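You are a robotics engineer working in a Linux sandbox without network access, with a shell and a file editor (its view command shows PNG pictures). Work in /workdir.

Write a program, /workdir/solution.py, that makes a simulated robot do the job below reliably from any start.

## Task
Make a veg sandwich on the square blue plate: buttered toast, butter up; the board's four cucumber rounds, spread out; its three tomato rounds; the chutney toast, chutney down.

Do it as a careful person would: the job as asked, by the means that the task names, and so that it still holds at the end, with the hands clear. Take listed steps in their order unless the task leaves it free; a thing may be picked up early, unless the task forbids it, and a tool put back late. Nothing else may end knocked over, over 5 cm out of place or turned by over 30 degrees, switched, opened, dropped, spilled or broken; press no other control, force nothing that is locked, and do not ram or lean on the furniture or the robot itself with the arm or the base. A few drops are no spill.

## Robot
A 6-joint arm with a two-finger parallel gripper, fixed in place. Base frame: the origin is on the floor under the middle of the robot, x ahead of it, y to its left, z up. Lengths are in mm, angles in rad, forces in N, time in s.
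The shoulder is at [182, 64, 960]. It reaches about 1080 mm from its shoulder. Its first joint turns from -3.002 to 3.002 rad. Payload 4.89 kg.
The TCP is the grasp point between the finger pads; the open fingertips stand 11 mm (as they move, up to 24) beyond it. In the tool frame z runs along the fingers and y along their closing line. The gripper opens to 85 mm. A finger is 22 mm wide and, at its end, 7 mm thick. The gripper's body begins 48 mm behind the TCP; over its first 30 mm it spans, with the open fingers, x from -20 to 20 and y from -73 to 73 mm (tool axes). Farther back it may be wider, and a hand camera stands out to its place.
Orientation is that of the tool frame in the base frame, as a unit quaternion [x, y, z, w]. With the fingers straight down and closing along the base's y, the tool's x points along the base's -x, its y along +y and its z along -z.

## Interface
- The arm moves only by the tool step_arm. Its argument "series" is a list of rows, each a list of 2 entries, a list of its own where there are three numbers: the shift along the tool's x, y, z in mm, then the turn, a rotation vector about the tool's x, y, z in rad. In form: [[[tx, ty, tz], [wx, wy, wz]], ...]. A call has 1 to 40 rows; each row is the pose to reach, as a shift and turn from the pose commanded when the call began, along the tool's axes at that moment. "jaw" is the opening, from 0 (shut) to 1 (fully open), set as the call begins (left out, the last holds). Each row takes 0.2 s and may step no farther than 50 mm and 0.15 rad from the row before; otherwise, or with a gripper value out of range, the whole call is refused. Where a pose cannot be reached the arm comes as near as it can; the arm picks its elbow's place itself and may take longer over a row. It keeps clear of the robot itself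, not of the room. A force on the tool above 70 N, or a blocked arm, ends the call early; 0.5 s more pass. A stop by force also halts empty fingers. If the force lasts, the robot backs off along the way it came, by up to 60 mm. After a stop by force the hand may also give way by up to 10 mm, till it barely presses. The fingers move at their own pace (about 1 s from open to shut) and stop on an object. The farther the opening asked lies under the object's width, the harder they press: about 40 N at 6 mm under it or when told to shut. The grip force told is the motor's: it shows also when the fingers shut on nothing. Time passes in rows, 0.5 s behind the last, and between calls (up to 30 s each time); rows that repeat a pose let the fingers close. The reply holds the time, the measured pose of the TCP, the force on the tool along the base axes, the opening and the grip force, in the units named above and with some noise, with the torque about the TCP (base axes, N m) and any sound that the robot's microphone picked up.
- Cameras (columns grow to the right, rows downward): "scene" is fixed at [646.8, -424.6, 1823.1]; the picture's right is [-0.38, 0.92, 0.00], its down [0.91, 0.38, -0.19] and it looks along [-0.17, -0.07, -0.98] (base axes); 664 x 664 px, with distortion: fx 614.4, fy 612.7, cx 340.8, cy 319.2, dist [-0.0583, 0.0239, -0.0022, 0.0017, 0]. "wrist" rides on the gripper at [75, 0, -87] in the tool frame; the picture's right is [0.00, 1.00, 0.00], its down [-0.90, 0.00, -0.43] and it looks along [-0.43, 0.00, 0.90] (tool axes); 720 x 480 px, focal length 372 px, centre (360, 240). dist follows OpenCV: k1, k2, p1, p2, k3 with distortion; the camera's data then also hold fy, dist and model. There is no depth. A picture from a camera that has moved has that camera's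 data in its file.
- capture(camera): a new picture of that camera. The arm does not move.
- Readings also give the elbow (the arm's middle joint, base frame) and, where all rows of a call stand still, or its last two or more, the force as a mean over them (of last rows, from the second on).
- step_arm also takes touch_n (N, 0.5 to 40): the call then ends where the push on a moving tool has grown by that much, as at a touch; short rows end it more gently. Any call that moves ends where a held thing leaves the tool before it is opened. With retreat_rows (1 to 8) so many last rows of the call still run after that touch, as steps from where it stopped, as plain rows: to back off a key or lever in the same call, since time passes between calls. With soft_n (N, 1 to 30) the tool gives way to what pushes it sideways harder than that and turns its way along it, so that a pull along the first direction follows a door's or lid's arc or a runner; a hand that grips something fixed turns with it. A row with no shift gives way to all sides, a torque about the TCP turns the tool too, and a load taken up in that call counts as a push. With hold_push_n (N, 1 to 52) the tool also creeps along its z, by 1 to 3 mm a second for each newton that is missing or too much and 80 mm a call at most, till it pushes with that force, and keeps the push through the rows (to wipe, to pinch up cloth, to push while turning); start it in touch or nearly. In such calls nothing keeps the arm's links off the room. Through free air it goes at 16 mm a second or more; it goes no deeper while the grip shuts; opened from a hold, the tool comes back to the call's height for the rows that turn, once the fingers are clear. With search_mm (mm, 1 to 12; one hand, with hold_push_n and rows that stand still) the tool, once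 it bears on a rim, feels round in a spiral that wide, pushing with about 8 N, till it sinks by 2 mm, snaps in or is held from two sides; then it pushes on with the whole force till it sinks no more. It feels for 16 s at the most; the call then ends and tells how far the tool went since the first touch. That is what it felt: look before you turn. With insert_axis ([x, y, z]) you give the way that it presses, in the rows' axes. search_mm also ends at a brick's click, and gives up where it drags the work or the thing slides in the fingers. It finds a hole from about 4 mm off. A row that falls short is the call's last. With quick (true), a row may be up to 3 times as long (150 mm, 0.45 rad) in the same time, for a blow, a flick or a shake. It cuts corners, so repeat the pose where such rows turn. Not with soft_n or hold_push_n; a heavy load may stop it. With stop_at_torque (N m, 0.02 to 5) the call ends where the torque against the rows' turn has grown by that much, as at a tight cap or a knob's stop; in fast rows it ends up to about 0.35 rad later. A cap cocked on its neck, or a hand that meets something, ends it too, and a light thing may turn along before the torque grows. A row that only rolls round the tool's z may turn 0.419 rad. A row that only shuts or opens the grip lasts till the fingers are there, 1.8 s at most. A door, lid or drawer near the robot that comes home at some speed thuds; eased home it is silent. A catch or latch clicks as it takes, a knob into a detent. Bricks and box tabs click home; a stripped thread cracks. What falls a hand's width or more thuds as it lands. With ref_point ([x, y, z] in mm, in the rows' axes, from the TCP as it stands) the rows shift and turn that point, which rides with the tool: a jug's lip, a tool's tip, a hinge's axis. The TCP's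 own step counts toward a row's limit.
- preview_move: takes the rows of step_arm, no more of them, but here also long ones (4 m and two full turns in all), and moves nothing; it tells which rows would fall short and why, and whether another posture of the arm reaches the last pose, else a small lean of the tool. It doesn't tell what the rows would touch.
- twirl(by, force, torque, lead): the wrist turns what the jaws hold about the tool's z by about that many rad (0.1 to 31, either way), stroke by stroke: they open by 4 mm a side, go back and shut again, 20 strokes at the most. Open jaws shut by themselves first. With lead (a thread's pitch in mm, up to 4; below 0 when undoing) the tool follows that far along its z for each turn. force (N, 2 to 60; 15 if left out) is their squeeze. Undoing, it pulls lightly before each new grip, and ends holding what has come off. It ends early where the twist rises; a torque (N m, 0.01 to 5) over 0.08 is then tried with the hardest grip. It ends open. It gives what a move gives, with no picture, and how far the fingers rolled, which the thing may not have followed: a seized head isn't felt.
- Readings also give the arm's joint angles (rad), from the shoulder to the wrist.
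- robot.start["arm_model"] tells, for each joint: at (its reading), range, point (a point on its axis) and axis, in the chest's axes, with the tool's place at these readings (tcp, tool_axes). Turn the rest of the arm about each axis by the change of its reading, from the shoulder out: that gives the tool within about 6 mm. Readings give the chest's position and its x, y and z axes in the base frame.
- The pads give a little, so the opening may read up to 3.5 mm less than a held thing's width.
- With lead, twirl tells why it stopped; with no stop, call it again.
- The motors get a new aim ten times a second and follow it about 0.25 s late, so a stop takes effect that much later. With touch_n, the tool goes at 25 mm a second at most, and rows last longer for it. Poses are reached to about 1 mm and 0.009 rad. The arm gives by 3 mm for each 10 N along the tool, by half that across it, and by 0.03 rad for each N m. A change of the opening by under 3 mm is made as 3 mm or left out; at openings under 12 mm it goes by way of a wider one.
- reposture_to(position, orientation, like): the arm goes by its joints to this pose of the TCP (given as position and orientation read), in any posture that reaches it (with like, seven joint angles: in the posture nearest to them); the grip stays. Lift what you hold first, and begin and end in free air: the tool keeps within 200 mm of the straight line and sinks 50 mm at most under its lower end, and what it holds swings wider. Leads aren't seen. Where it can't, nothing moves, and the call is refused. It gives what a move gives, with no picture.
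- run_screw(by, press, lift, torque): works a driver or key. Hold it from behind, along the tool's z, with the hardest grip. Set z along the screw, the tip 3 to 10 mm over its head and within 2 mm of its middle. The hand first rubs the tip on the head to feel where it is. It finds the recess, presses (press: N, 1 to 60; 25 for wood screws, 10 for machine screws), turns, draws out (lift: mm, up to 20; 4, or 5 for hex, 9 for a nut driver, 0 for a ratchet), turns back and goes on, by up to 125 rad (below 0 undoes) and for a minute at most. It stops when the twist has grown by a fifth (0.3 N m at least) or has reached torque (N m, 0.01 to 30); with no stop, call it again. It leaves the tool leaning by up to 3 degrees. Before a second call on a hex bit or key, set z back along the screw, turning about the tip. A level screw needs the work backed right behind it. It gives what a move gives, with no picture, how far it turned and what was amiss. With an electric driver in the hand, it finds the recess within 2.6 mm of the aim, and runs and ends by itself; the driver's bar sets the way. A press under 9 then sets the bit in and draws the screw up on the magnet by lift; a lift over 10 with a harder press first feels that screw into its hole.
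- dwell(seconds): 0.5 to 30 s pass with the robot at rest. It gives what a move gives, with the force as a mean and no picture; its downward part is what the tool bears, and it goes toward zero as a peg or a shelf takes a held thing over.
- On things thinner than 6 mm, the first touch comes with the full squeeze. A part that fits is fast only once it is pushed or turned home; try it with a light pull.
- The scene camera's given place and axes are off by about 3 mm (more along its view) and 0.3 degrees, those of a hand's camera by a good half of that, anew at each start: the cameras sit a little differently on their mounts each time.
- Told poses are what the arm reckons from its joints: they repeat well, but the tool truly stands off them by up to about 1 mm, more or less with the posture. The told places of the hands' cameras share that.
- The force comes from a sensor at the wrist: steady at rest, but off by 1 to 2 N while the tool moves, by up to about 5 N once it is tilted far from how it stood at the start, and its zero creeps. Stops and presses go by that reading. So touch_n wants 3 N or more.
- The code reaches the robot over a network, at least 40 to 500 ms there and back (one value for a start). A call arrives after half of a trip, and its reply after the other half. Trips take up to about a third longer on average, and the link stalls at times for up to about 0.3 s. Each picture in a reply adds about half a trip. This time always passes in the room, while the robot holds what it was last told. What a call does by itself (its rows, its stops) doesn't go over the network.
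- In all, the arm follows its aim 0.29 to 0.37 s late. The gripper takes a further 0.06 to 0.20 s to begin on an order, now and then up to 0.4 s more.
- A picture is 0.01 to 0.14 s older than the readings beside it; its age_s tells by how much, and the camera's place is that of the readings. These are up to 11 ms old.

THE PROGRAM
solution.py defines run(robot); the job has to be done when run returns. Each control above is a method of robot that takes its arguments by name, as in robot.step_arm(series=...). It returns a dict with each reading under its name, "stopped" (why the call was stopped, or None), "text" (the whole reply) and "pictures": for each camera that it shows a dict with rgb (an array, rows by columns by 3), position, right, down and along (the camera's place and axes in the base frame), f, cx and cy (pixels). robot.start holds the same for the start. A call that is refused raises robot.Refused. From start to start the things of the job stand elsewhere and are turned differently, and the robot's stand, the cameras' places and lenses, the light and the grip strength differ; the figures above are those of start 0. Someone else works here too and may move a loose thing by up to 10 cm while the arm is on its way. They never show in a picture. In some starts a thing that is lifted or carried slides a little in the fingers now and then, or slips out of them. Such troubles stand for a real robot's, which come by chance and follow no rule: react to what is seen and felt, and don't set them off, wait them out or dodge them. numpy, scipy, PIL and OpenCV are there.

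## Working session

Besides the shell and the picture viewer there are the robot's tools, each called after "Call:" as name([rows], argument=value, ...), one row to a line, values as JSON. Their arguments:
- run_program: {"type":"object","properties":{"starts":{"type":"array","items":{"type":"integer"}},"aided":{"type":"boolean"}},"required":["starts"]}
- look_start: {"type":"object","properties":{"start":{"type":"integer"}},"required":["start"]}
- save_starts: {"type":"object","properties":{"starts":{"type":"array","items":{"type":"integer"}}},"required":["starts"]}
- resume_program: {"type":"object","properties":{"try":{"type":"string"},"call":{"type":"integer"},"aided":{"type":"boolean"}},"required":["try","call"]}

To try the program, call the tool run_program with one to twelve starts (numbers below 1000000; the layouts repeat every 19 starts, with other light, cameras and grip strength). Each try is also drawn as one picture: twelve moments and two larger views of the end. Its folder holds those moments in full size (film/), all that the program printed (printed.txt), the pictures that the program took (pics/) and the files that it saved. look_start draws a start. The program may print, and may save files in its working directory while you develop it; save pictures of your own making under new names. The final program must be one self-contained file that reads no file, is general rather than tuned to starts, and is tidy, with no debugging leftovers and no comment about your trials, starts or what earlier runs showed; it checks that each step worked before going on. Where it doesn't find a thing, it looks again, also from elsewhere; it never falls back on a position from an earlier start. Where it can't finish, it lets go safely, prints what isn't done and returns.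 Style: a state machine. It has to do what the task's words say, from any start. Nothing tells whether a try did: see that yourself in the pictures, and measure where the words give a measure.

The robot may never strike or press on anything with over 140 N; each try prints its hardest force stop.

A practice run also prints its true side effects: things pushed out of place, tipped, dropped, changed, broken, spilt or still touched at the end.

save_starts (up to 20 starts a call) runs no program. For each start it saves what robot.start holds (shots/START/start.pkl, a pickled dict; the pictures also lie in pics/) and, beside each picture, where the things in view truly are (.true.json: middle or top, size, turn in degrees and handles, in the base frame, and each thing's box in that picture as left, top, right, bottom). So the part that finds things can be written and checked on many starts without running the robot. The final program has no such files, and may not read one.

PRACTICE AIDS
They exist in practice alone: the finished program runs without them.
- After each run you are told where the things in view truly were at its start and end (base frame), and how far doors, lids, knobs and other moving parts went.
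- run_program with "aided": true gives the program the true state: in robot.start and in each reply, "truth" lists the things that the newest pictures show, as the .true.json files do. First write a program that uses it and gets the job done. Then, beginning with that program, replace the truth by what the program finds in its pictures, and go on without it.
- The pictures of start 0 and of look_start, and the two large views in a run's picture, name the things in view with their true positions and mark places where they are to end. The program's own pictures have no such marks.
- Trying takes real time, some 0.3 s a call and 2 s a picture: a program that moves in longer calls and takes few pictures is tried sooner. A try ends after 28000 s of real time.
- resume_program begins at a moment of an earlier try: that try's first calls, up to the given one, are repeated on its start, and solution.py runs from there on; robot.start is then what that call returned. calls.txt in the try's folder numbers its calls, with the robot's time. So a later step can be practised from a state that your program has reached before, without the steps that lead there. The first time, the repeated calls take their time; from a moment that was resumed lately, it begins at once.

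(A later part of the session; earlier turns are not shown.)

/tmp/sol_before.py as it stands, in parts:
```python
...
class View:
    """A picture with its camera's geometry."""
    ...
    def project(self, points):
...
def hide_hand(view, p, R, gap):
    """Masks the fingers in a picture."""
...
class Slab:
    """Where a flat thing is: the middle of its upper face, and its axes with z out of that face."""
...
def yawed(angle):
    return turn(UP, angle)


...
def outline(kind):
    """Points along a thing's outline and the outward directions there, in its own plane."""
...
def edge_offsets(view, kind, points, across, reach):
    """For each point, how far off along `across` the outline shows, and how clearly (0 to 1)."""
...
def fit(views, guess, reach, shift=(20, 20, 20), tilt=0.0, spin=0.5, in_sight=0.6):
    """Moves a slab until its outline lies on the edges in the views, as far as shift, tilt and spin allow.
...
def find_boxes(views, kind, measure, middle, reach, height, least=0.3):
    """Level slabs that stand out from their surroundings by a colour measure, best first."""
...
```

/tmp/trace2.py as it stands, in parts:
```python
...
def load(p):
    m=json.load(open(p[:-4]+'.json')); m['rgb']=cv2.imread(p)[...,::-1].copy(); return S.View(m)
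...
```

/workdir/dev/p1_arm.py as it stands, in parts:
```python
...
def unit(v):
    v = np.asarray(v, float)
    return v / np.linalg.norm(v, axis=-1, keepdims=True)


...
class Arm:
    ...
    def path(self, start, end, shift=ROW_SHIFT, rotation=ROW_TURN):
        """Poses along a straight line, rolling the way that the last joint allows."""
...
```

View /tmp/s.png

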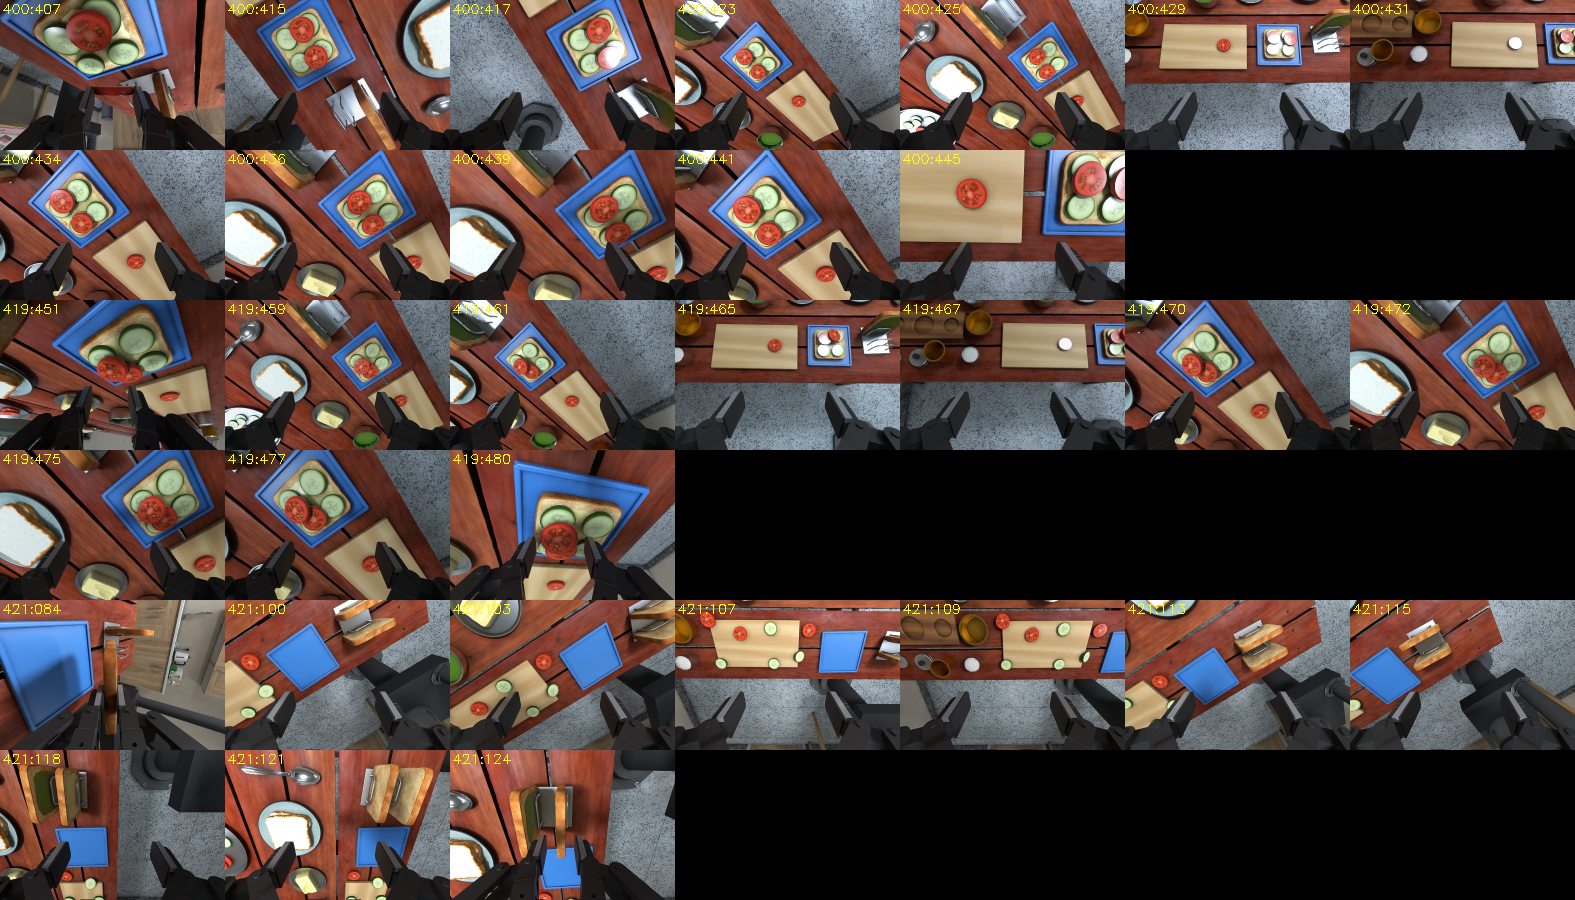

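```bash
cd /workdir && sed -n 1235,1259p solution.py; sed -n 1415,1520p solution.py; sed -n 70,102p runs/039_start421/calls.txt | tr '\n' ';'; ls runs/039_start421/pics | sed -n 1,200p | grep png | awk -F_ '$1>=55 && $1<=170' | tr '\n' ' '
```

```text
    def let_go(self):
        """Puts back what the fingers still hold, opens them and backs off."""
        arm, hold = self.arm, self.hold
        if hold and arm.holds():
            try:
                if hold.slab.kind is TOAST:
                    self.go([(arm.p + 70 * UP, axes_from(-UP, np.cross(-UP, arm.R[:, 0])))], shift=20)
                self.travel(hold.p + UP * (62 if hold.slab.kind is TOAST else 25), hold.R)
                arm.move(hold.p - hold.R[:, 2], hold.R, shift=4, touch=3)
            except Trouble:
                arm.move(arm.p - 150 * UP, shift=5, touch=3)
        self.hold = None
        arm.set_gap(min(FULL_GAP, arm.gap + 8))
        arm.through([(place, arm.R) for place in approach_places(arm.p, arm.R)])

    def withdraw(self):
        if self.room:
            arm = self.arm
            if self.hold or arm.p[2] < self.room.table + 60:
                self.let_go()
            inward = unit(level(arm.kin.base - self.room.plate.top))
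            arm.move(arm.p + UP * max(0, self.room.table + 200 - arm.p[2]) + 30 * inward)

    # ---- states: learning the room

    def recover(self):
        if not self.room:
            return State.FIND_PLATE
        self.let_go()
        return State.SURVEY

    # ---- states: the toasts

    def take_toast(self):
        arm, room, name = self.arm, self.room, self.step
        crust, spread = self.find_toast(name)
        p = crust.top + UP * (tip_reach(TOAST_GAP) - GRIP_DEPTH)
        R, up = self.choose_laying(name, p, spread)
        self.travel(p + 45 * UP, R, gap=32.0)
        seen = fit([arm.picture()], crust, 4.0, (4, 4, 0), spin=0.05)
        if seen.score < 0.25:
            raise Trouble(f"the {name} is not where it was seen")
        self.go([(p, R)], shift=5, touch=4)
        if not arm.pinch(TOAST.thick + 0.6, TOAST.thick - 2.4, TOAST.squeeze):
            raise Trouble(f"the fingers did not find the {name}")
        room.toasts = [other for other in room.toasts if other is not crust]
        self.hold = Hold(toast_in_hand(up), p, R)
        self.go([(p + 62 * UP, R)], shift=12)
        return State.LAY_TOAST

    def find_toast(self, name):
        """The top crust of a toast in the rack, and the way that its spread faces."""
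        room = self.room
        middle = np.mean([crust.top for crust in room.toasts], axis=0)
        views = self.look(middle - 30 * UP, 230, 230, across=room.toasts[0].R[:, 1])
        if not self.list_toasts(views, middle) or apart(np.mean([crust.top for crust in room.toasts], 0), middle) > 25:
            raise Trouble("the toasts are not where they were seen")
        for crust in room.toasts:
            green, mottle = upright_signs(views, crust)
            if (np.ptp(green) > 0.1 and green.max() > 0) == (name == CHUTNEY):
                face = np.argmax(green) if name == CHUTNEY else np.argmin(mottle)
                return crust, crust.R[:, 1] * (1 - 2 * face)
        room.toasts = []
        raise Trouble(f"the {name} is not in the rack")

    def choose_laying(self, name, p, spread):
        """Settles from where a toast is laid; tells the hand's axes at the rack, and whether its y then points up."""
        arm, room = self.arm, self.room
        outward = unit(level(room.plate.top - arm.kin.base))
        reliefs, options = room.laying_reliefs(), []
        for way, *how in itertools.product((-1, 1), np.arange(4) * np.pi / 2, (0, -0.14, 0.14, -0.28, 0.28), (0, 0.1)):
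            R, up, approach = axes_from(-UP, spread * way), way if name == BUTTERED else -way, Approach(*how)
            poses = self.laying(name, up, approach)
            clearance = laying_clearance(arm, reliefs, poses)
            if arm.kin.reaches(p, R) and clearance > LEAST_CLEARANCE:
                merit = (min(clearance, 3) + 2 * self.forward(approach) @ outward - 0.1 * rolling(arm, p, R)
                         + 3 * (name == CHUTNEY and approach.side == self.approach.side)
                         - 60 * abs(approach.skew) - 60 * approach.steeper)
                options.append((merit, approach, R, up, poses))
        for _, approach, R, up, poses in sorted(options, key=lambda option: -option[0]):
            if arm.allows(poses):
                self.approach = approach
                return R, up
        raise Trouble(f"there is no room to lay the {name}")

    def lay_toast(self):
        arm, name = self.arm, self.step
        up = np.sign(self.hold.slab.normal[1])
        *tilting, _, _, _ = self.laying(name, up)
        self.travel(*tilting[0], via=tilting[1:])
        for _ in range(3):
            self.track_plate([arm.picture()], in_sight=0.3)
            poses = self.laying(name, up)
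            *_, over, (p, R), lowered, out = poses
            if apart(over[0], arm.p) < 8:
                break
            if laying_clearance(arm, self.room.laying_reliefs(), poses) < LEAST_CLEARANCE:
                raise Trouble(f"the plate has been moved, and the {name} has to be laid from another side")
            self.go([over], shift=20)
        if not arm.holds():
            raise Trouble(f"the {name} slipped out of the fingers")
        self.go([(p + 10 * UP, R)], shift=20)
        arm.move(p + (1.5 if name == BUTTERED else -3) * UP, R, shift=2.5, touch=3)
        arm.set_gap(TOAST_RELEASE)
        self.record_laid(Slab(TOAST, self.floor(name) + UP * TOAST.thick, yawed(bearing(R[:, 2]))), State.CHECK_TOAST)
        arm.move(*lowered, shift=5, rotation=0.04, touch=4)
        arm.move(*out, shift=4)
        self.go([(out[0] - 30 * unit(level(R[:, 2])) + 70 * UP, out[1])])
        return State.CHECK_TOAST

    def record_laid(self, slab, check):
        self.room.stack.append(slab)
        self.hold, self.unchecked = None, check

    def check_toast(self):
        room, name = self.room, self.step
        views = self.look(room.stack[-1].top, 260, 150)
        self.track_plate(views)
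        expected = room.stack[-1]
        toast = fit(views, expected, 12.0, (15, 15, 3), tilt=0.05)
        green, mottle = lying_signs(views, toast)
        if toast.score < 0.5 or toast.tilt > 0.15 or apart(toast.top, expected.top) > 22:
            raise Trouble(f"the {name} did not come to lie where it should")
        if mottle > 0.011 if name == BUTTERED else green > 0.06:
            raise Trouble(f"the {name} lies the wrong way up")
        room.stack[-1] = levelled(replace(toast, top=level(toast.top) + UP * expected.top[2]))
        self.unchecked = None
        return State.CHOOSE

    # ---- states: the rounds

70 72.9 s step_arm;71 79.7 s step_arm;72 79.8 s capture;73 81.0 s dwell;74 82.1 s dwell;75 83.2 s dwell;76 84.3 s dwell;77 85.4 s dwell;78 87.9 s step_arm;79 92.3 s step_arm;80 96.2 s step_arm;81 97.4 s step_arm;82 98.5 s step_arm;83 98.7 s preview_move;84 101.3 s step_arm;85 101.4 s capture;86 103.3 s step_arm;87 103.4 s capture;88 103.7 s capture;89 104.2 s preview_move;90 106.0 s step_arm;91 106.1 s capture;92 108.3 s step_arm;93 108.4 s capture;94 109.0 s preview_move;95 112.5 s step_arm;96 112.5 s capture;97 114.2 s step_arm;98 114.3 s capture;99 115.7 s preview_move;100 118.1 s step_arm;101 118.2 s capture;102 120.5 s step_arm;057_wrist.png 059_wrist.png 062_wrist.png 084_wrist.png 100_wrist.png 103_wrist.png 104_scene.png 107_wrist.png 109_wrist.png 113_wrist.png 115_wrist.png 118_wrist.png 121_wrist.png 124_wrist.png 158_wrist.png 169_wrist.png 
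```

View /workdir/runs/039_start421/pics/084_wrist.png

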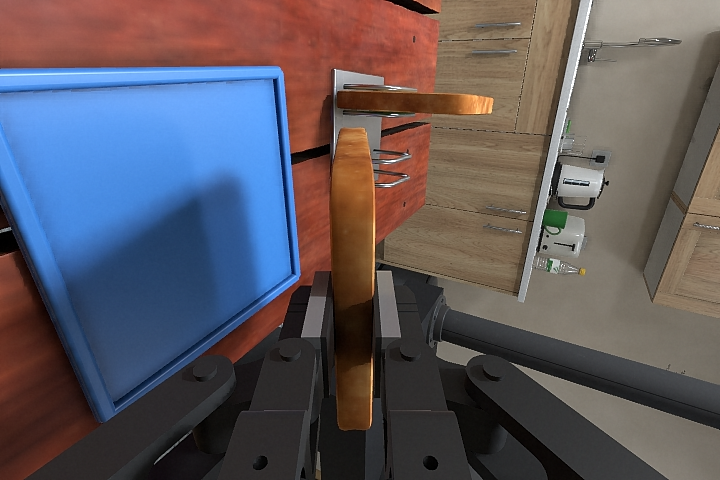

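```bash
cd /workdir && sed -n 252,297p solution.py; sed -n 1117,1134p solution.py; sed -n 1177,1234p solution.py; sed -n 50,72p runs/039_start421/calls.txt | tr '\n' ';'; python - <<'EOF'
import cv2, numpy as np
d='runs/039_start421/pics/'
ims=[cv2.resize(cv2.imread(d+n),(498,498)) for n in ('000_scene.png','022_scene.png','104_scene.png')]
cv2.imwrite('/tmp/s2.png',np.hstack(ims))
EOF
```

```text
    def set_gap(self, gap):
        rows = 1 + int(abs(gap - self.gap) / 20)
        self.follow([(self.p, self.R)] * rows, gap)

    def feel(self, limit):
        """The mean opening and grip force, read until it is clear on which side of limit the force is."""
        gaps, grips = [self.gap], [self.grip]
        while len(grips) < 8:
            self.read(self.robot.dwell(seconds=0.5))
            gaps.append(self.gap)
            grips.append(self.grip)
            if max(grips) < 0.25 or abs(np.mean(grips) - limit) > 0.6 / np.sqrt(len(grips)):
                break
        return np.mean(gaps), np.mean(grips)

    def holds(self):
        return self.feel(0.25)[1] > 0.25

    def pinch(self, widest, narrowest, force):
        """Feels for a soft thing's width and holds it lightly; tells whether there was one.

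        The jaws make no small moves, and they crush what is a millimetre wider than the opening asked. So they
        close again and again, each time a little farther, and past the first touch a fainter hold has to do.
        """
        asked, touched = widest, None
        while asked > narrowest:
            self.set_gap(asked)
            enough = force * (np.interp(touched - asked, [0.1, 0.4], [1, 0.7]) if touched else 1)
            gap, grip = self.feel(enough)
            if grip > enough:
                return True
            self.set_gap(asked + JAW_STROKE)
            if grip > 0.3 and not touched:
                touched, narrowest = asked, asked - 1.15
            asked = asked - 0.12 if touched else min(asked - 0.25, gap - 0.45)
        return False

    def picture(self, camera="wrist"):
        view = View(self.robot.capture(camera=camera)["pictures"][camera])
        if camera == "wrist":
            view.place += self.R @ self.camera_error
            hide_hand(view, self.p, self.R, self.gap)
        return view


# ------------------------------------------------------------------- cameras
    def run(self):
        state, progress = State.FIND_PLATE, 0
        while state is not State.END:
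            try:
                state = getattr(self, state.name.lower())()
            except (Trouble, self.robot.Refused) as trouble:
                self.troubles.append(str(trouble))
                state = State.RECOVER if len(self.troubles) < self.PATIENCE else State.END
            if self.done > progress:
                self.troubles, progress = [], self.done
        self.withdraw()
        if self.done < len(STEPS):
            left = ", ".join(f"{count} x {step}" for step, count in Counter(STEPS[self.done:]).items())
            print(f"Not done: {left}. The last trouble: {self.troubles[-1]}.")

    # ---- what is done and what is next

    @property
    def travel(self, p, R, gap=None, via=()):
        """Goes to a pose along the lowest way that clears everything, and on through further poses."""
        arm, relief = self.arm, self.room.rough_relief()
        points = np.vstack([hand_points(max(arm.gap, gap or 0)), self.hold.points if self.hold else np.empty((0, 3))])

        def raised(place, axes, height):
            place = place + UP * max(0, height - place[2])
            for _ in range(10):
                if not arm.kin.reaches(place, axes, spare=2):
                    place = place - 8 * unit(level(place - arm.kin.base))
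            return place, axes

        for height in min(arm.p[2], p[2]) + np.arange(0, 301, 15):
            ends = raised(arm.p, arm.R, height), raised(p, R, height)
            places, axes = (np.array(part) for part in zip(*arm.path(*ends, shift=15)))
            if relief.clearance(places, axes, points).min() > 15:
                break
        corners = [end for end, given in zip(ends, (arm.p, p)) if end[0][2] > given[2] + 1]
        self.go([*corners, (p, R), *via], gap=gap, shift=25 if self.hold else 40)

    def go(self, poses, **how):
        stopped = self.arm.through(poses, **how)
        if stopped or np.linalg.norm(self.arm.p - poses[-1][0]) > 4:
            raise Trouble(f"the arm did not get where it should ({self.arm.stopped or 'out of reach'})")

    def look(self, target, distance, baseline, again=0, **how):
        """Two pictures of a target from either side; after each trouble, and each time again, from elsewhere."""
        again += len(self.troubles)
        facing = unit(UP + 0.4 * heading(2.4 * again) * (again > 0))
        places, R = plan_look(self.arm, self.room, target, distance, baseline, facing, **how)
        views = []
        for place in places:
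            self.travel(place, R, gap=FULL_GAP)
            views.append(self.arm.picture())
        return views

    def measure_plate(self, views):
        """The plate with its height and its tilt, as a pair of pictures shows them."""
        last = self.room.plate
        guesses = [last] + find_boxes(views, PLATE, plate_blue, last.top, 260, last.top[2])[:1]
        fits = [fit(views, fit(views, guess, 20.0, (30, 30, 30)), 6.0, tilt=0.1) for guess in guesses]
        plate = max(fits, key=lambda found: found.score)
        if plate.score < 0.5:
            raise Trouble("the plate is not where it was seen")
        return levelled(plate) if plate.tilt < LEVEL_TILT or self.room.stack else plate

    def track_plate(self, views, in_sight=0.6):
        """Follows the plate, which may have been moved since it was last seen."""
        plate = self.room.plate
        found = fit(views, plate, 4.0, (5, 5, 0), spin=0.03, in_sight=in_sight)
        if found.score < 0.6:
            guesses = find_boxes(views, PLATE, plate_blue, plate.top, 260, plate.top[2])
            fits = [fit(views, guess, 8.0, (10, 10, 0), in_sight=in_sight) for guess in guesses[:2]]
            found = max(fits + [found], key=lambda other: other.score)
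        if found.score < 0.5:
            raise Trouble("the plate is not where it was seen")
        self.room.move_plate(found)

50 49.1 s capture;51 51.2 s step_arm;52 51.3 s capture;53 52.0 s preview_move;54 53.6 s step_arm;55 53.7 s capture;56 56.3 s step_arm;57 57.6 s step_arm;58 58.8 s dwell;59 59.9 s step_arm;60 61.0 s step_arm;61 62.1 s dwell;62 63.2 s step_arm;63 64.3 s step_arm;64 65.4 s dwell;65 66.5 s dwell;66 67.6 s dwell;67 68.8 s dwell;68 69.8 s dwell;69 71.0 s dwell;70 72.9 s step_arm;71 79.7 s step_arm;72 79.8 s capture;
```

View /tmp/s2.png

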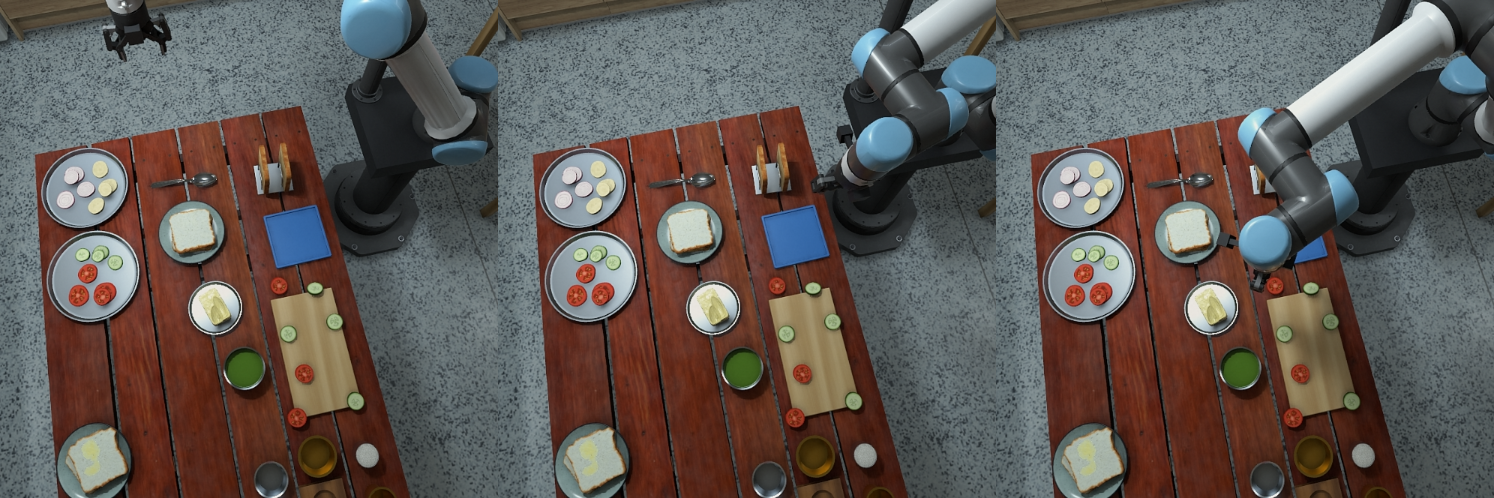

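```bash
cd /workdir && cp solution.py dev/final_v2.py && cat > solution.py <<'EOF'
import numpy as np
def run(robot):
    g=[];w=[]
    for _ in range(30):
        r=robot.dwell(seconds=0.5); g.append(r["grip_force"]); w.append(r["finger_gap"])
    print("grip",g,np.mean(g)); print("gap",np.mean(w))
EOF
sed -n 1,28p dev/final_v2.py; sed -n 299,387p dev/final_v2.py; cat runs/039_start421/pics/084_wrist.json
```

```text
"""Makes a veg sandwich on the square blue plate.

The scene camera shows roughly where things are; pairs of hand camera pictures measure them. Each toast is taken from
the rack by its faces and tilted down onto the plate, and each round is pinched lightly by its rim. Every layer is
looked at before the next one is fetched. The state machine is the class Sandwich at the end of this file.
"""

import itertools
import re
from collections import Counter
from dataclasses import dataclass, field, replace
from enum import Enum, auto

import cv2
import numpy as np
from scipy import ndimage
from scipy.spatial.transform import Rotation

UP = np.array([0.0, 0.0, 1.0])

# The hand, in tool axes (mm).
FULL_GAP = 85.0
FINGER_WIDTH = 22.0
FINGER_THICK = 7.0
JAW_STROKE = 4.5
CAMERA_PLACE = np.array([75.0, 0.0, -87.0])


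class View:
    """A picture with its camera's geometry."""

    def __init__(self, picture):
        self.rgb = np.asarray(picture["rgb"])
        self.place = np.array(picture["position"], float)
        self.axes = np.array([picture["right"], picture["down"], picture["along"]], float)
        self.matrix = np.array([[picture["f"], 0, picture["cx"]],
                                [0, picture.get("fy", picture["f"]), picture["cy"]], [0, 0, 1]], float)
        self.dist = np.array(picture.get("dist", np.zeros(5)), float)
        self.smooth = cv2.GaussianBlur(self.rgb.astype(np.float32), (0, 0), 0.7)
        self.clear = np.ones(self.rgb.shape[:2], np.uint8)

    def hide(self, points, margin=4):
        """Marks the part of the picture that a convex body covers."""
        hull = cv2.convexHull(np.round(self.project(points)).astype(np.int32))
        cv2.fillConvexPoly(self.clear, hull, 0)
        cv2.polylines(self.clear, [hull], True, 0, 2 * margin)

    def colours(self, points):
        """The colours at a grid of points, and which of the points are in sight."""
        pixels = self.project(points).astype(np.float32)
        return (cv2.remap(self.smooth, pixels, None, cv2.INTER_LINEAR),
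                cv2.remap(self.clear, pixels, None, cv2.INTER_NEAREST) > 0)

    def grain(self, point):
        """The size of a pixel at a point."""
        return (point - self.place) @ self.axes[2] / self.matrix[0, 0]

    def project(self, points):
        q = (np.asarray(points, float) - self.place) @ self.axes.T
        depth = np.maximum(q[..., 2], 1.0)
        x, y = np.clip(q[..., 0] / depth, -2, 2), np.clip(q[..., 1] / depth, -2, 2)
        k1, k2, p1, p2, k3 = self.dist
        r2 = x * x + y * y
        radial = 1 + r2 * (k1 + r2 * (k2 + r2 * k3))
        u = x * radial + 2 * p1 * x * y + p2 * (r2 + 2 * x * x)
        v = y * radial + p1 * (r2 + 2 * y * y) + 2 * p2 * x * y
        return np.stack([u, v], -1) * self.matrix.diagonal()[:2] + self.matrix[:2, 2] - 0.5

    def rays(self, pixels):
        pixels = np.asarray(pixels, float) + 0.5
        xy = cv2.undistortPoints(pixels.reshape(-1, 1, 2), self.matrix, self.dist).reshape(-1, 2)
        return unit(np.column_stack([xy, np.ones(len(xy))]) @ self.axes).reshape(*pixels.shape[:-1], 3)

    def on_plane(self, pixels, height):
        rays = self.rays(pixels)
        return self.place + rays * ((height - self.place[2]) / np.minimum(rays[..., 2:], -0.05))


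def hide_hand(view, p, R, gap):
    """Masks the fingers in a picture."""
    tip, half = tip_reach(gap), gap / 2
    sections = [(half, half + FINGER_THICK, tip, 11), (half, half + 13, tip - 38, 12),
                (half - 8, half + 30, tip - 44, 15), (4, 75, -62, 20)]
    for side in (-1, 1):
        for pair in zip(sections, sections[1:]):
            corners = [(x, side * y, z) for inner, outer, z, w in pair for x in (-w, w) for y in (inner, outer)]
            view.hide(p + np.array(corners) @ R.T)


# ------------------------------------------------------------ fitting shapes

@dataclass(frozen=True)
class Kind:
    """A flat thing: its measures, the colour mixes that fall off across its outline, and the grip that it bears."""

    name: str
    length: float
    width: float
    thick: float
    corner: float
    edges: tuple
    wall: float = 0.0
    bevel: float = 0.0
    oval: float = 0.0
    squeeze: float = 0.0


PLATE = Kind("plate", 150, 150, 9, 4, ((-1, 0, 1),), wall=8)
BOARD = Kind("board", 290, 160, 12, 4, ((0, 1, 0), (0.6, 0, -0.6)), wall=11)
TOAST = Kind("toast", 105, 105, 13, 14, ((1, 0, -1), (0, 1, 0)), wall=11, squeeze=1.0)
CRUST = Kind("top crust", 100, 13, 0, 2, ((0.7, 0.7, -0.7),))
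RACK = Kind("rack", 94, 104, 48, 5, ())
CUCUMBER = Kind("cucumber round", 41, 41, 7, 20.5, ((0.3, 0.7, 0),), bevel=1.3, oval=0.02, squeeze=0.85)
TOMATO = Kind("tomato round", 44, 44, 8, 22, ((1, 0, 0), (1, -1, 0)), wall=6, bevel=0.5, oval=0.02, squeeze=0.7)


@dataclass
{"position": [419.8, -540.8, 923.8], "right": [-0.4735, -0.0065, 0.8807], "down": [0.3528, 0.9148, 0.1964], "along": [-0.807, 0.4037, -0.431], "f": 372.2, "cx": 360.0, "cy": 240.0, "age_s": 0.041}
```

Call:
resume_program(try="039_start421", call=72)

```text
start 421: the program ran to its end; ended at 113 s after 30 calls; force stops 0; side effects: sw buttered is still touched; picture: runs/040_start421/film.png
truly, at the start (base frame, mm): buttered toast middle [118.0, -464.0, 816.0], turned 176.0 degrees; cucumber round middle [729.0, -430.0, 775.0], turned -128.0 degrees; cucumber round middle [542.0, -550.0, 775.0], turned 63.0 degrees; cucumber round middle [537.0, -431.0, 775.0], turned 10.0 degrees; cucumber round middle [446.0, -458.0, 774.0], turned 171.0 degrees; tomato round middle [642.0, -534.0, 776.0], turned 163.0 degrees; tomato round middle [418.0, -545.0, 764.0], turned 170.0 degrees; tomato round middle [736.0, -574.0, 776.0], turned 88.0 degrees; chutney toast middle [114.0, -520.0, 816.0], turned 176.0 degrees; square blue plate middle [296.0, -468.0, 764.0], turned 2.0 degrees; steel chutney spoon middle [79.0, -738.0, 766.0], turned 84.0 degrees; boiled potato slice middle [-8.0, -964.0, 767.0], turned 123.0 degrees; boiled potato slice middle [52.0, -948.0, 767.0], turned 83.0 degrees; boiled potato slice middle [61.0, -954.0, 774.0], turned 75.0 degrees; onion slice middle [-6.0, -1038.0, 767.0], turned -136.0 degrees; onion slice middle [46.0, -1010.0, 768.0],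 turned 37.0 degrees
truly, at the end (base frame, mm): buttered toast middle [291.0, -465.0, 855.0], turned -88.0 degrees; cucumber round middle [729.0, -430.0, 775.0], turned -128.0 degrees; cucumber round middle [542.0, -550.0, 775.0], turned 63.0 degrees; cucumber round middle [446.0, -458.0, 774.0], turned 171.0 degrees; tomato round middle [642.0, -534.0, 776.0], turned 163.0 degrees; tomato round middle [418.0, -545.0, 764.0], turned 170.0 degrees; tomato round middle [736.0, -574.0, 776.0], turned 88.0 degrees; chutney toast middle [114.0, -520.0, 816.0], turned 176.0 degrees; square blue plate middle [296.0, -468.0, 764.0], turned 2.0 degrees; toast rack middle [116.0, -492.0, 784.0], turned 176.0 degrees; pale wooden board middle [595.0, -495.0, 766.0], turned 180.0 degrees; block of soft butter middle [439.0, -715.0, 777.0]; steel butter dish middle [440.0, -715.0, 767.0], turned 0.0 degrees; bread slice middle [232.0, -738.0, 786.0]; bread slice middle [230.0, -741.0, 773.0]; plate of spare bread middle [230.0, -740.0, 769.0], turned 40.0 degrees
grip [0.3, 1.3, 0.8, 0.7, 0.5, 1.0, 1.1, 0.4, 0.7, 1.0, 0.9, 1.0, 0.3, 0.7, 0.8, 0.6, 0.4, 0.8, 0.9, 1.1, 0.8, 0.9, 0.3, 0.6, 1.0, 0.9, 0.3, 0.8, 0.7, 0.9] 0.7499999999999999
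gap 12.800000000000004
```

```bash
cd /workdir && cp dev/final_v2.py solution.py && md5sum solution.py && sed -n 388,499p solution.py && sed -n 1013,1058p solution.py && sed -n 845,857p solution.py && sed -n 1148,1165p solution.py
```

```text
08f383257031375fb700c83ce92bcdb9  solution.py
class Slab:
    """Where a flat thing is: the middle of its upper face, and its axes with z out of that face."""

    kind: Kind
    top: np.ndarray
    R: np.ndarray = field(default_factory=lambda: np.eye(3))
    score: float = 0.0

    @property
    def normal(self):
        return self.R[:, 2]

    @property
    def middle(self):
        return self.top - self.normal * self.kind.thick / 2

    @property
    def tilt(self):
        return float(angle_between(self.normal, UP))

    @property
    def lowest(self):
        corners = np.array(list(itertools.product((-0.5, 0.5), (-0.5, 0.5), (-1, 0))))
        return self.top[2] + np.min(corners * [self.kind.length, self.kind.width, self.kind.thick] @ self.R[2])

    def outside(self, points):
        """How far points lie outside the outline, along the face."""
        kind = self.kind
        over = np.abs((points - self.top) @ self.R[:, :2]) - [kind.length / 2, kind.width / 2] + kind.corner
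        return np.linalg.norm(np.maximum(over, 0), axis=-1) + np.minimum(over.max(-1), 0) - kind.corner


def yawed(angle):
    return turn(UP, angle)


def levelled(slab):
    return replace(slab, R=yawed(bearing(slab.R[:, 0])))


def outline(kind):
    """Points along a thing's outline and the outward directions there, in its own plane."""
    if kind.corner * 2 >= kind.length:
        out = heading(np.arange(48) * np.pi / 24)[:, :2]
        return out * (kind.corner - kind.bevel), out
    points, out = [], []
    for normal in ((1, 0), (0, 1), (-1, 0), (0, -1)):
        half = np.array([kind.length, kind.width]) / 2
        along = np.array([-normal[1], normal[0]])
        span = abs(half @ along) - kind.corner - 1
        for s in np.linspace(-span, span, int(np.clip(span / 2, 6, 24))):
            points.append(half * normal + s * along)
            out.append(normal)
    return np.array(points), np.array(out, float)


def edge_offsets(view, kind, points, across, reach):
    """For each point, how far off along `across` the outline shows, and how clearly (0 to 1)."""
    step = max(0.25, view.grain(points.mean(0)) / 2)
    count = int(reach / step) + 4
    s = np.arange(-count, count + 1) * step
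    colour, seen = view.colours(points[:, None] + s[:, None] * across[:, None])
    inner, outer = colour[:, :-6], colour[:, 6:]
    fall = ((inner - outer) @ np.array(kind.edges, np.float32).T).max(-1)
    contrast = fall / ((inner + outer).max(-1) / 2 + 30) * (seen[:, :-6] & seen[:, 6:])
    peak = (fall[:, 1:-1] >= fall[:, :-2]) & (fall[:, 1:-1] > fall[:, 2:])
    clarity = np.tanh(np.maximum(contrast[:, 1:-1], 0) / 0.2) * peak
    best = np.argmax(clarity * fall[:, 1:-1] * np.exp(-(s[4:-4] / reach) ** 2), axis=1)
    rows = np.arange(len(points))
    before, at, after = (fall[rows, best + k] for k in range(3))
    fine = np.clip(0.5 * (before - after) / np.minimum(before - 2 * at + after, -1e-6), -0.5, 0.5)
    return s[4:-4][best] + fine * step, clarity[rows, best], seen[:, count]


def fit(views, guess, reach, shift=(20, 20, 20), tilt=0.0, spin=0.5, in_sight=0.6):
    """Moves a slab until its outline lies on the edges in the views, as far as shift, tilt and spin allow.

    The score is the share of the outline that shows, of at least the share that has to be in_sight.
    """
    kind = guess.kind
    flat, out = outline(kind)
    top, R, moved = guess.top.astype(float), guess.R, np.zeros(9)
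    slack = np.array([*shift, tilt, tilt, spin, *[kind.oval] * 3]) + 1e-6
    for span in np.r_[np.geomspace(reach, 1.2, 7), 1.2]:
        local = flat @ (np.eye(2) + [[moved[6], moved[8]], [moved[8], moved[7]]])
        rim, outward = top + local @ R[:, :2].T, out @ R[:, :2].T
        rows, offsets, weights, shown = [], [], [], []
        for view in views:
            wall = np.flatnonzero(np.sum((view.place - rim) * outward, -1) > 0) if kind.wall else []
            index = np.r_[np.arange(len(rim)), wall].astype(int)
            points = np.vstack([rim, rim[wall] - R[:, 2] * kind.wall])
            across = unit(np.cross(np.cross(R[:, 2], outward[index]), view.place - points))
            offset, clarity, seen = edge_offsets(view, kind, points, across, max(span, 1.5 * view.grain(top)))
            a, xy = across @ R, flat[index]
            rows.append(np.column_stack([a, np.cross(points - top, across) @ R, a[:, :2] * xy,
                                         a[:, 0] * xy[:, 1] + a[:, 1] * xy[:, 0]]))
            offsets.append(offset)
            weights.append(clarity / max(1.0, view.grain(top)) ** 2)
            hit = clarity * (np.abs(offset) < max(1.0, view.grain(top)))
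            np.maximum.at(hit, index, hit.copy())
            shown.append(hit[:len(rim)][seen[:len(rim)]])
        rows, offsets, weights = np.vstack(rows), np.concatenate(offsets), np.concatenate(weights)
        change = np.zeros(9)
        for _ in range(5):
            w = weights / (1 + ((offsets - rows @ change) / (0.35 * span)) ** 2) ** 2 / 4
            change = np.linalg.solve((rows.T * w) @ rows + np.diag(slack ** -2.0),
                                     (rows.T * w) @ offsets - moved / slack ** 2)
        top, R, moved = top + R @ change[:3], R @ Rotation.from_rotvec(change[3:6]).as_matrix(), moved + change
    shown = np.concatenate(shown)
    return Slab(kind, top, R, float(shown.sum() / max(len(shown), in_sight * len(flat) * len(views))))


def toast_points():
    """Points on a toast in the hand, in tool axes."""
    near = tip_reach(TOAST_GAP) - GRIP_DEPTH
    return np.array(list(itertools.product((-52, 0, 52), (-6.5, 6.5), (near, near + 52, near + TOAST.length))))


def toast_in_hand(up):
    """The toast as the fingers take it; up tells whether the tool's y (1) or its opposite (-1) is to end on top."""
    middle = tip_reach(TOAST_GAP) - GRIP_DEPTH + TOAST.length / 2
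    return Slab(TOAST, np.array([0, up * TOAST.thick / 2, middle]), axes_from([0, up, 0], UP))


def plan_laying(spot, forward, up, slopes):
    """Tool poses that lay a toast round spot: from hanging to tilted, far edge down, lower finger down, and out."""
    def sloping(slope):
        return axes_from(forward * np.cos(slope) - UP * np.sin(slope), (forward + UP) * up)

    first, second = map(sloping, slopes)
    far_edge = spot + forward * (TOAST.length / 2 - 4)
    set_down = far_edge + first @ [0, up * TOAST.thick / 2, GRIP_DEPTH - TOAST.length - tip_reach(TOAST_GAP)]
    tilting = [(set_down + UP * (60 + 75 * np.sin(slope - slopes[0])), sloping(slope))
               for slope in np.linspace(np.pi / 2, slopes[0], 5)]
    fingertip = spot + 3 * UP - forward * (TOAST.length / 2 - GRIP_DEPTH + 9)
    lowered = fingertip + second @ [0, up * (TOAST_RELEASE / 2 + FINGER_THICK), -tip_reach(TOAST_RELEASE)]
    return tilting + [(set_down, first), (lowered, second), (lowered - 22 * forward + 2 * UP, second)]


def laying_clearance(arm, reliefs, poses):
    """How far the hand and the wrist keep from everything while a toast is laid, by a fine and a rough relief."""
    p, R = (np.array(part) for part in zip(*poses))
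    if not arm.kin.reaches(p, R).all():
        return -np.inf
    hand = np.vstack([finger_points(TOAST_RELEASE, TOAST_RELEASE)[40:70], hand_points(TOAST_RELEASE)[4:]])
    wrist = arm.kin.wrist_points(p, R)
    return min(reliefs[0].clearance(p[-2:], R[-2:], hand).min(), np.min(wrist[..., 2] - HOUSING - reliefs[1].at(wrist)))


# ------------------------------------------------------------------- the job

BUTTERED, CHUTNEY = "buttered toast", "chutney toast"
STEPS = [BUTTERED] + [CUCUMBER.name] * 4 + [TOMATO.name] * 3 + [CHUTNEY]
SLOPES = {BUTTERED: (0.49, 0.66), CHUTNEY: (0.33, 0.56)}
# Where the rounds go, from the middle of the toast: forward (the way the toasts are laid) and to the left.
SPOTS = {CUCUMBER: ((25, 25), (25, -25), (-25, 25), (-25, -25)),
         TOMATO: ((13.5, 23.8), (13.5, -23.8), (-27.5, 0))}

    def move_plate(self, plate):
        """Notes the plate's new place; what lies on it has gone along."""
        old = self.plate
        if plate.tilt < LEVEL_TILT:
            plate = replace(plate, top=plate.top + UP * (self.table - plate.lowest))
        spin = yawed(wrap(bearing(plate.R[:, 0]) - bearing(old.R[:, 0]), np.pi / 2))
        self.plate = Slab(PLATE, plate.top, axes_from(plate.normal, spin @ old.R[:, 1]))
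        for slab in self.stack:
            slab.top, slab.R = plate.top + spin @ (slab.top - old.top), spin @ slab.R


# ------------------------------------------------------------------ planning

    def forward(self, approach=None):
        """The way in which toasts are laid, square to the plate or to the toast on it."""
        base = self.room.stack[0] if self.room.stack else self.room.plate
        wish = bearing(self.room.plate.R[:, 0]) + (approach or self.approach).side
        return heading(wish + wrap(bearing(base.R[:, 0]) - wish, np.pi / 2))

    def laying(self, name, up, approach=None):
        approach = approach or self.approach
        forward = yawed(approach.skew) @ self.forward(approach)
        return plan_laying(self.floor(name), forward, up, np.add(SLOPES[name], approach.steeper))

    def floor(self, step):
        """The middle of the surface on which a step's thing comes to lie."""
        if step == BUTTERED:
            return self.room.plate.top - UP * PLATE_DEPTH
        layers = [kind for kind in SPOTS if STEPS.index(kind.name) < STEPS.index(step)]
        return self.room.stack[0].top + UP * sum(kind.thick for kind in layers)
```

```bash
cd /workdir && cat > dev/t_track.py <<'EOF'
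"""Plate fit in the picture taken with a toast in the hand, over all tries of two runs (dev only)."""
import sys, json, glob, os, re, cv2, numpy as np
sys.path.insert(0,'/workdir'); import solution as S
def view(p):
    m=json.load(open(p[:-4]+'.json')); m['rgb']=cv2.imread(p)[...,::-1]; v=S.View(m)
    r,d,a=v.axes; y=r; x=-0.9*d-0.43*a; x=S.unit(x-y*(x@y)); R=np.column_stack([x,y,np.cross(x,y)])
    pos=v.place-R@S.CAMERA_PLACE; S.hide_hand(v,pos,R,13.0); return v,pos,R
for n in ('084','158'):
    v,p,R=view(f'runs/039_start421/pics/{n}_wrist.png')
    for dz in (-1.5,0,1.5):
        plate=S.Slab(S.PLATE,np.array([296,-468,768.5+dz]),S.yawed(np.radians(2)))
        f=S.fit([v],plate,4.0,(5,5,0),spin=0.03,in_sight=0.3)
        g=[S.fit([v],q,8.0,(10,10,0),in_sight=0.3) for q in S.find_boxes([v],S.PLATE,S.plate_blue,plate.top,260,plate.top[2])[:2]]
        print(n,dz,p.round(),f.top.round(1),round(f.score,2),[(q.top.round(1),round(q.score,2)) for q in g])
EOF
python dev/t_track.py; awk '$1>=103 && $1<=150' runs/039_start421/calls.txt | tr '\n' ';'
```

```text
084 -1.5 [ 341. -468.  882.] [ 295.5 -468.9  767. ] 0.49 [(array([ 298.1, -468.8,  767. ]), 0.82)]
084 0 [ 341. -468.  882.] [ 296.  -468.9  768.5] 0.5 [(array([ 300.3, -468.8,  768.5]), 0.74)]
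084 1.5 [ 341. -468.  882.] [ 296.4 -468.9  770. ] 0.51 [(array([ 298.7, -468.8,  770. ]), 0.51)]
158 -1.5 [ 340. -470.  882.] [ 295.6 -468.7  767. ] 0.49 [(array([ 295.6, -468.7,  767. ]), 0.49)]
158 0 [ 340. -470.  882.] [ 296.1 -468.7  768.5] 0.51 [(array([ 298.3, -468.6,  768.5]), 0.5)]
158 1.5 [ 340. -470.  882.] [ 296.5 -468.7  770. ] 0.52 [(array([ 298.7, -468.7,  770. ]), 0.5)]
103 120.6 s capture;104 121.3 s preview_move;105 122.9 s step_arm;106 123.0 s capture;107 125.6 s step_arm;108 126.9 s step_arm;109 128.0 s dwell;110 129.1 s step_arm;111 130.2 s step_arm;112 131.3 s dwell;113 132.4 s dwell;114 133.6 s step_arm;115 134.7 s step_arm;116 135.8 s dwell;117 136.9 s dwell;118 138.0 s step_arm;119 139.1 s step_arm;120 140.2 s dwell;121 141.4 s step_arm;122 142.5 s step_arm;123 143.6 s dwell;124 144.7 s step_arm;125 145.8 s step_arm;126 146.9 s dwell;127 148.1 s step_arm;128 149.2 s step_arm;129 150.3 s dwell;130 151.4 s step_arm;131 152.5 s step_arm;132 153.6 s dwell;133 155.6 s step_arm;134 162.4 s step_arm;135 162.5 s capture;136 163.7 s dwell;137 165.0 s step_arm;138 166.5 s step_arm;139 168.0 s step_arm;140 169.8 s step_arm;141 171.7 s step_arm;142 172.8 s step_arm;143 173.0 s preview_move;144 175.4 s step_arm;145 175.6 s capture;146 177.2 s step_arm;147 177.3 s capture;148 177.6 s preview_move;149 180.8 s step_arm;150 180.9 s capture;
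```

```bash
cd /workdir && sed -n 1346,1380p solution.py && cat >> dev/t_track.py <<'EOF'
v,p,R=view('runs/039_start421/pics/158_wrist.png')
plate=S.Slab(S.PLATE,np.array([296,-468,768.5]),S.yawed(np.radians(2)))
for name,kw in (('fixed z',dict(shift=(5,5,0))),('free z',dict(shift=(5,5,3))),('free z+tilt',dict(shift=(5,5,3),tilt=0.01))):
    f=S.fit([v],plate,4.0,spin=0.03,in_sight=0.3,**kw); print(name,f.top.round(1),round(f.score,2))
f=S.fit([v],plate,4.0,(5,5,0),spin=0.03,in_sight=0.3)
flat,out=S.outline(S.PLATE); rim=f.top+flat@f.R[:,:2].T; outward=out@f.R[:,:2].T
across=S.unit(np.cross(np.cross(f.R[:,2],outward),v.place-rim))
o,c,s=S.edge_offsets(v,S.PLATE,rim,across,3.0)
for k in range(4): print(k,out[24*k],'seen',s[24*k:24*k+24].sum(),'offset',o[24*k:24*k+24][s[24*k:24*k+24]].round(1)[::3],'clarity',c[24*k:24*k+24][s[24*k:24*k+24]].round(1)[::3])
im=cv2.resize(np.ascontiguousarray(v.rgb[...,::-1]),None,fx=2,fy=2)
for q,ok in zip(v.project(rim),s): cv2.circle(im,tuple(int(x) for x in (q+0.5)*2),2,(0,255,255) if ok else (0,0,255),-1)
cv2.imwrite('/tmp/s3.png',im[60:900,:800])
EOF
python dev/t_track.py | tail -8
```

```text
    def calibrate(self):
        """Learns how the hand camera sits: sees the plate, touches it, and sees it with the hand turned round."""
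        arm, room = self.arm, self.room
        room.plate = self.measure_plate(self.look(room.plate.top, 250, 150))
        plates, hands = [room.plate], [arm.R]
        height = room.plate.top[2] + self.feel_plate()
        plates.append(self.measure_plate(self.look(room.plate.top, 250, 150, unlike=hands[0])))
        hands.append(arm.R)
        if apart(plates[0].top, plates[1].top) > 14:
            raise Trouble("the plate has been moved")
        rows = np.vstack([np.column_stack([-R, np.eye(3)[:, :2]]) for R in hands])
        solution = np.linalg.lstsq(rows, np.concatenate([plate.top - UP * height for plate in plates]), rcond=0.2)[0]
        arm.camera_error, room.plate.top = solution[:3], np.r_[solution[3:], height]
        rise, room.table = room.plate.lowest - room.table, room.plate.lowest
        for slab in room.things()[1:]:
            slab.top = slab.top + UP * rise
        self.calibrated = True
        return State.CHOOSE

    def feel_plate(self):
        """Touches the plate's floor until two touches agree; tells how much higher it is than it looked."""
        arm, plate = self.arm, self.room.plate
        p = plate.top + UP * (tip_reach(RIM_GAP) - PLATE_DEPTH)
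        R = orientations(-plate.normal[None], 24)
        R = R[np.argmin(np.where(arm.kin.reaches(p, R), rolling(arm, p, R), np.inf))]
        self.travel(p + 60 * UP, R, gap=RIM_GAP, via=[(p + 9 * UP, R)])
        rises = []
        while len(rises) < 2 or abs(rises[-1] - rises[-2]) > 0.8:
            if len(rises) > 4 or not arm.move(p - 9 * UP, R, shift=2, touch=3):
                raise Trouble("the plate is not at the height where it was seen")
            rises.append(arm.p[2] - p[2])
            self.go([(p + (rises[-1] + 4) * UP, R)])
        self.go([(p + 50 * UP, R)])
        return np.mean(rises[-2:])

158 1.5 [ 340. -470.  882.] [ 296.5 -468.7  770. ] 0.52 [(array([ 298.7, -468.7,  770. ]), 0.5)]
fixed z [ 296.1 -468.7  768.5] 0.51
free z [ 294.8 -468.7  763.8] 1.0
free z+tilt [ 294.9 -468.7  764.1] 1.0
0 [1. 0.] seen 15 offset [-2.8 -0.1  0.   0.1  0.1] clarity [0.  1.  1.  1.  0.9]
1 [0. 1.] seen 13 offset [-3.   2.   1.6 -3.  -3. ] clarity [0.  0.1 0.2 0.  0. ]
2 [-1.  0.] seen 24 offset [-3.   2.6 -3.  -3.   0.8 -2.9 -2.9 -2.9] clarity [0.  0.1 0.  0.  0.1 1.  1.  1. ]
3 [ 0. -1.] seen 22 offset [-2.6  0.1  0.1  0.1  0.1  0.1  0.1  0.1] clarity [1. 1. 1. 1. 1. 1. 1. 1.]
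```

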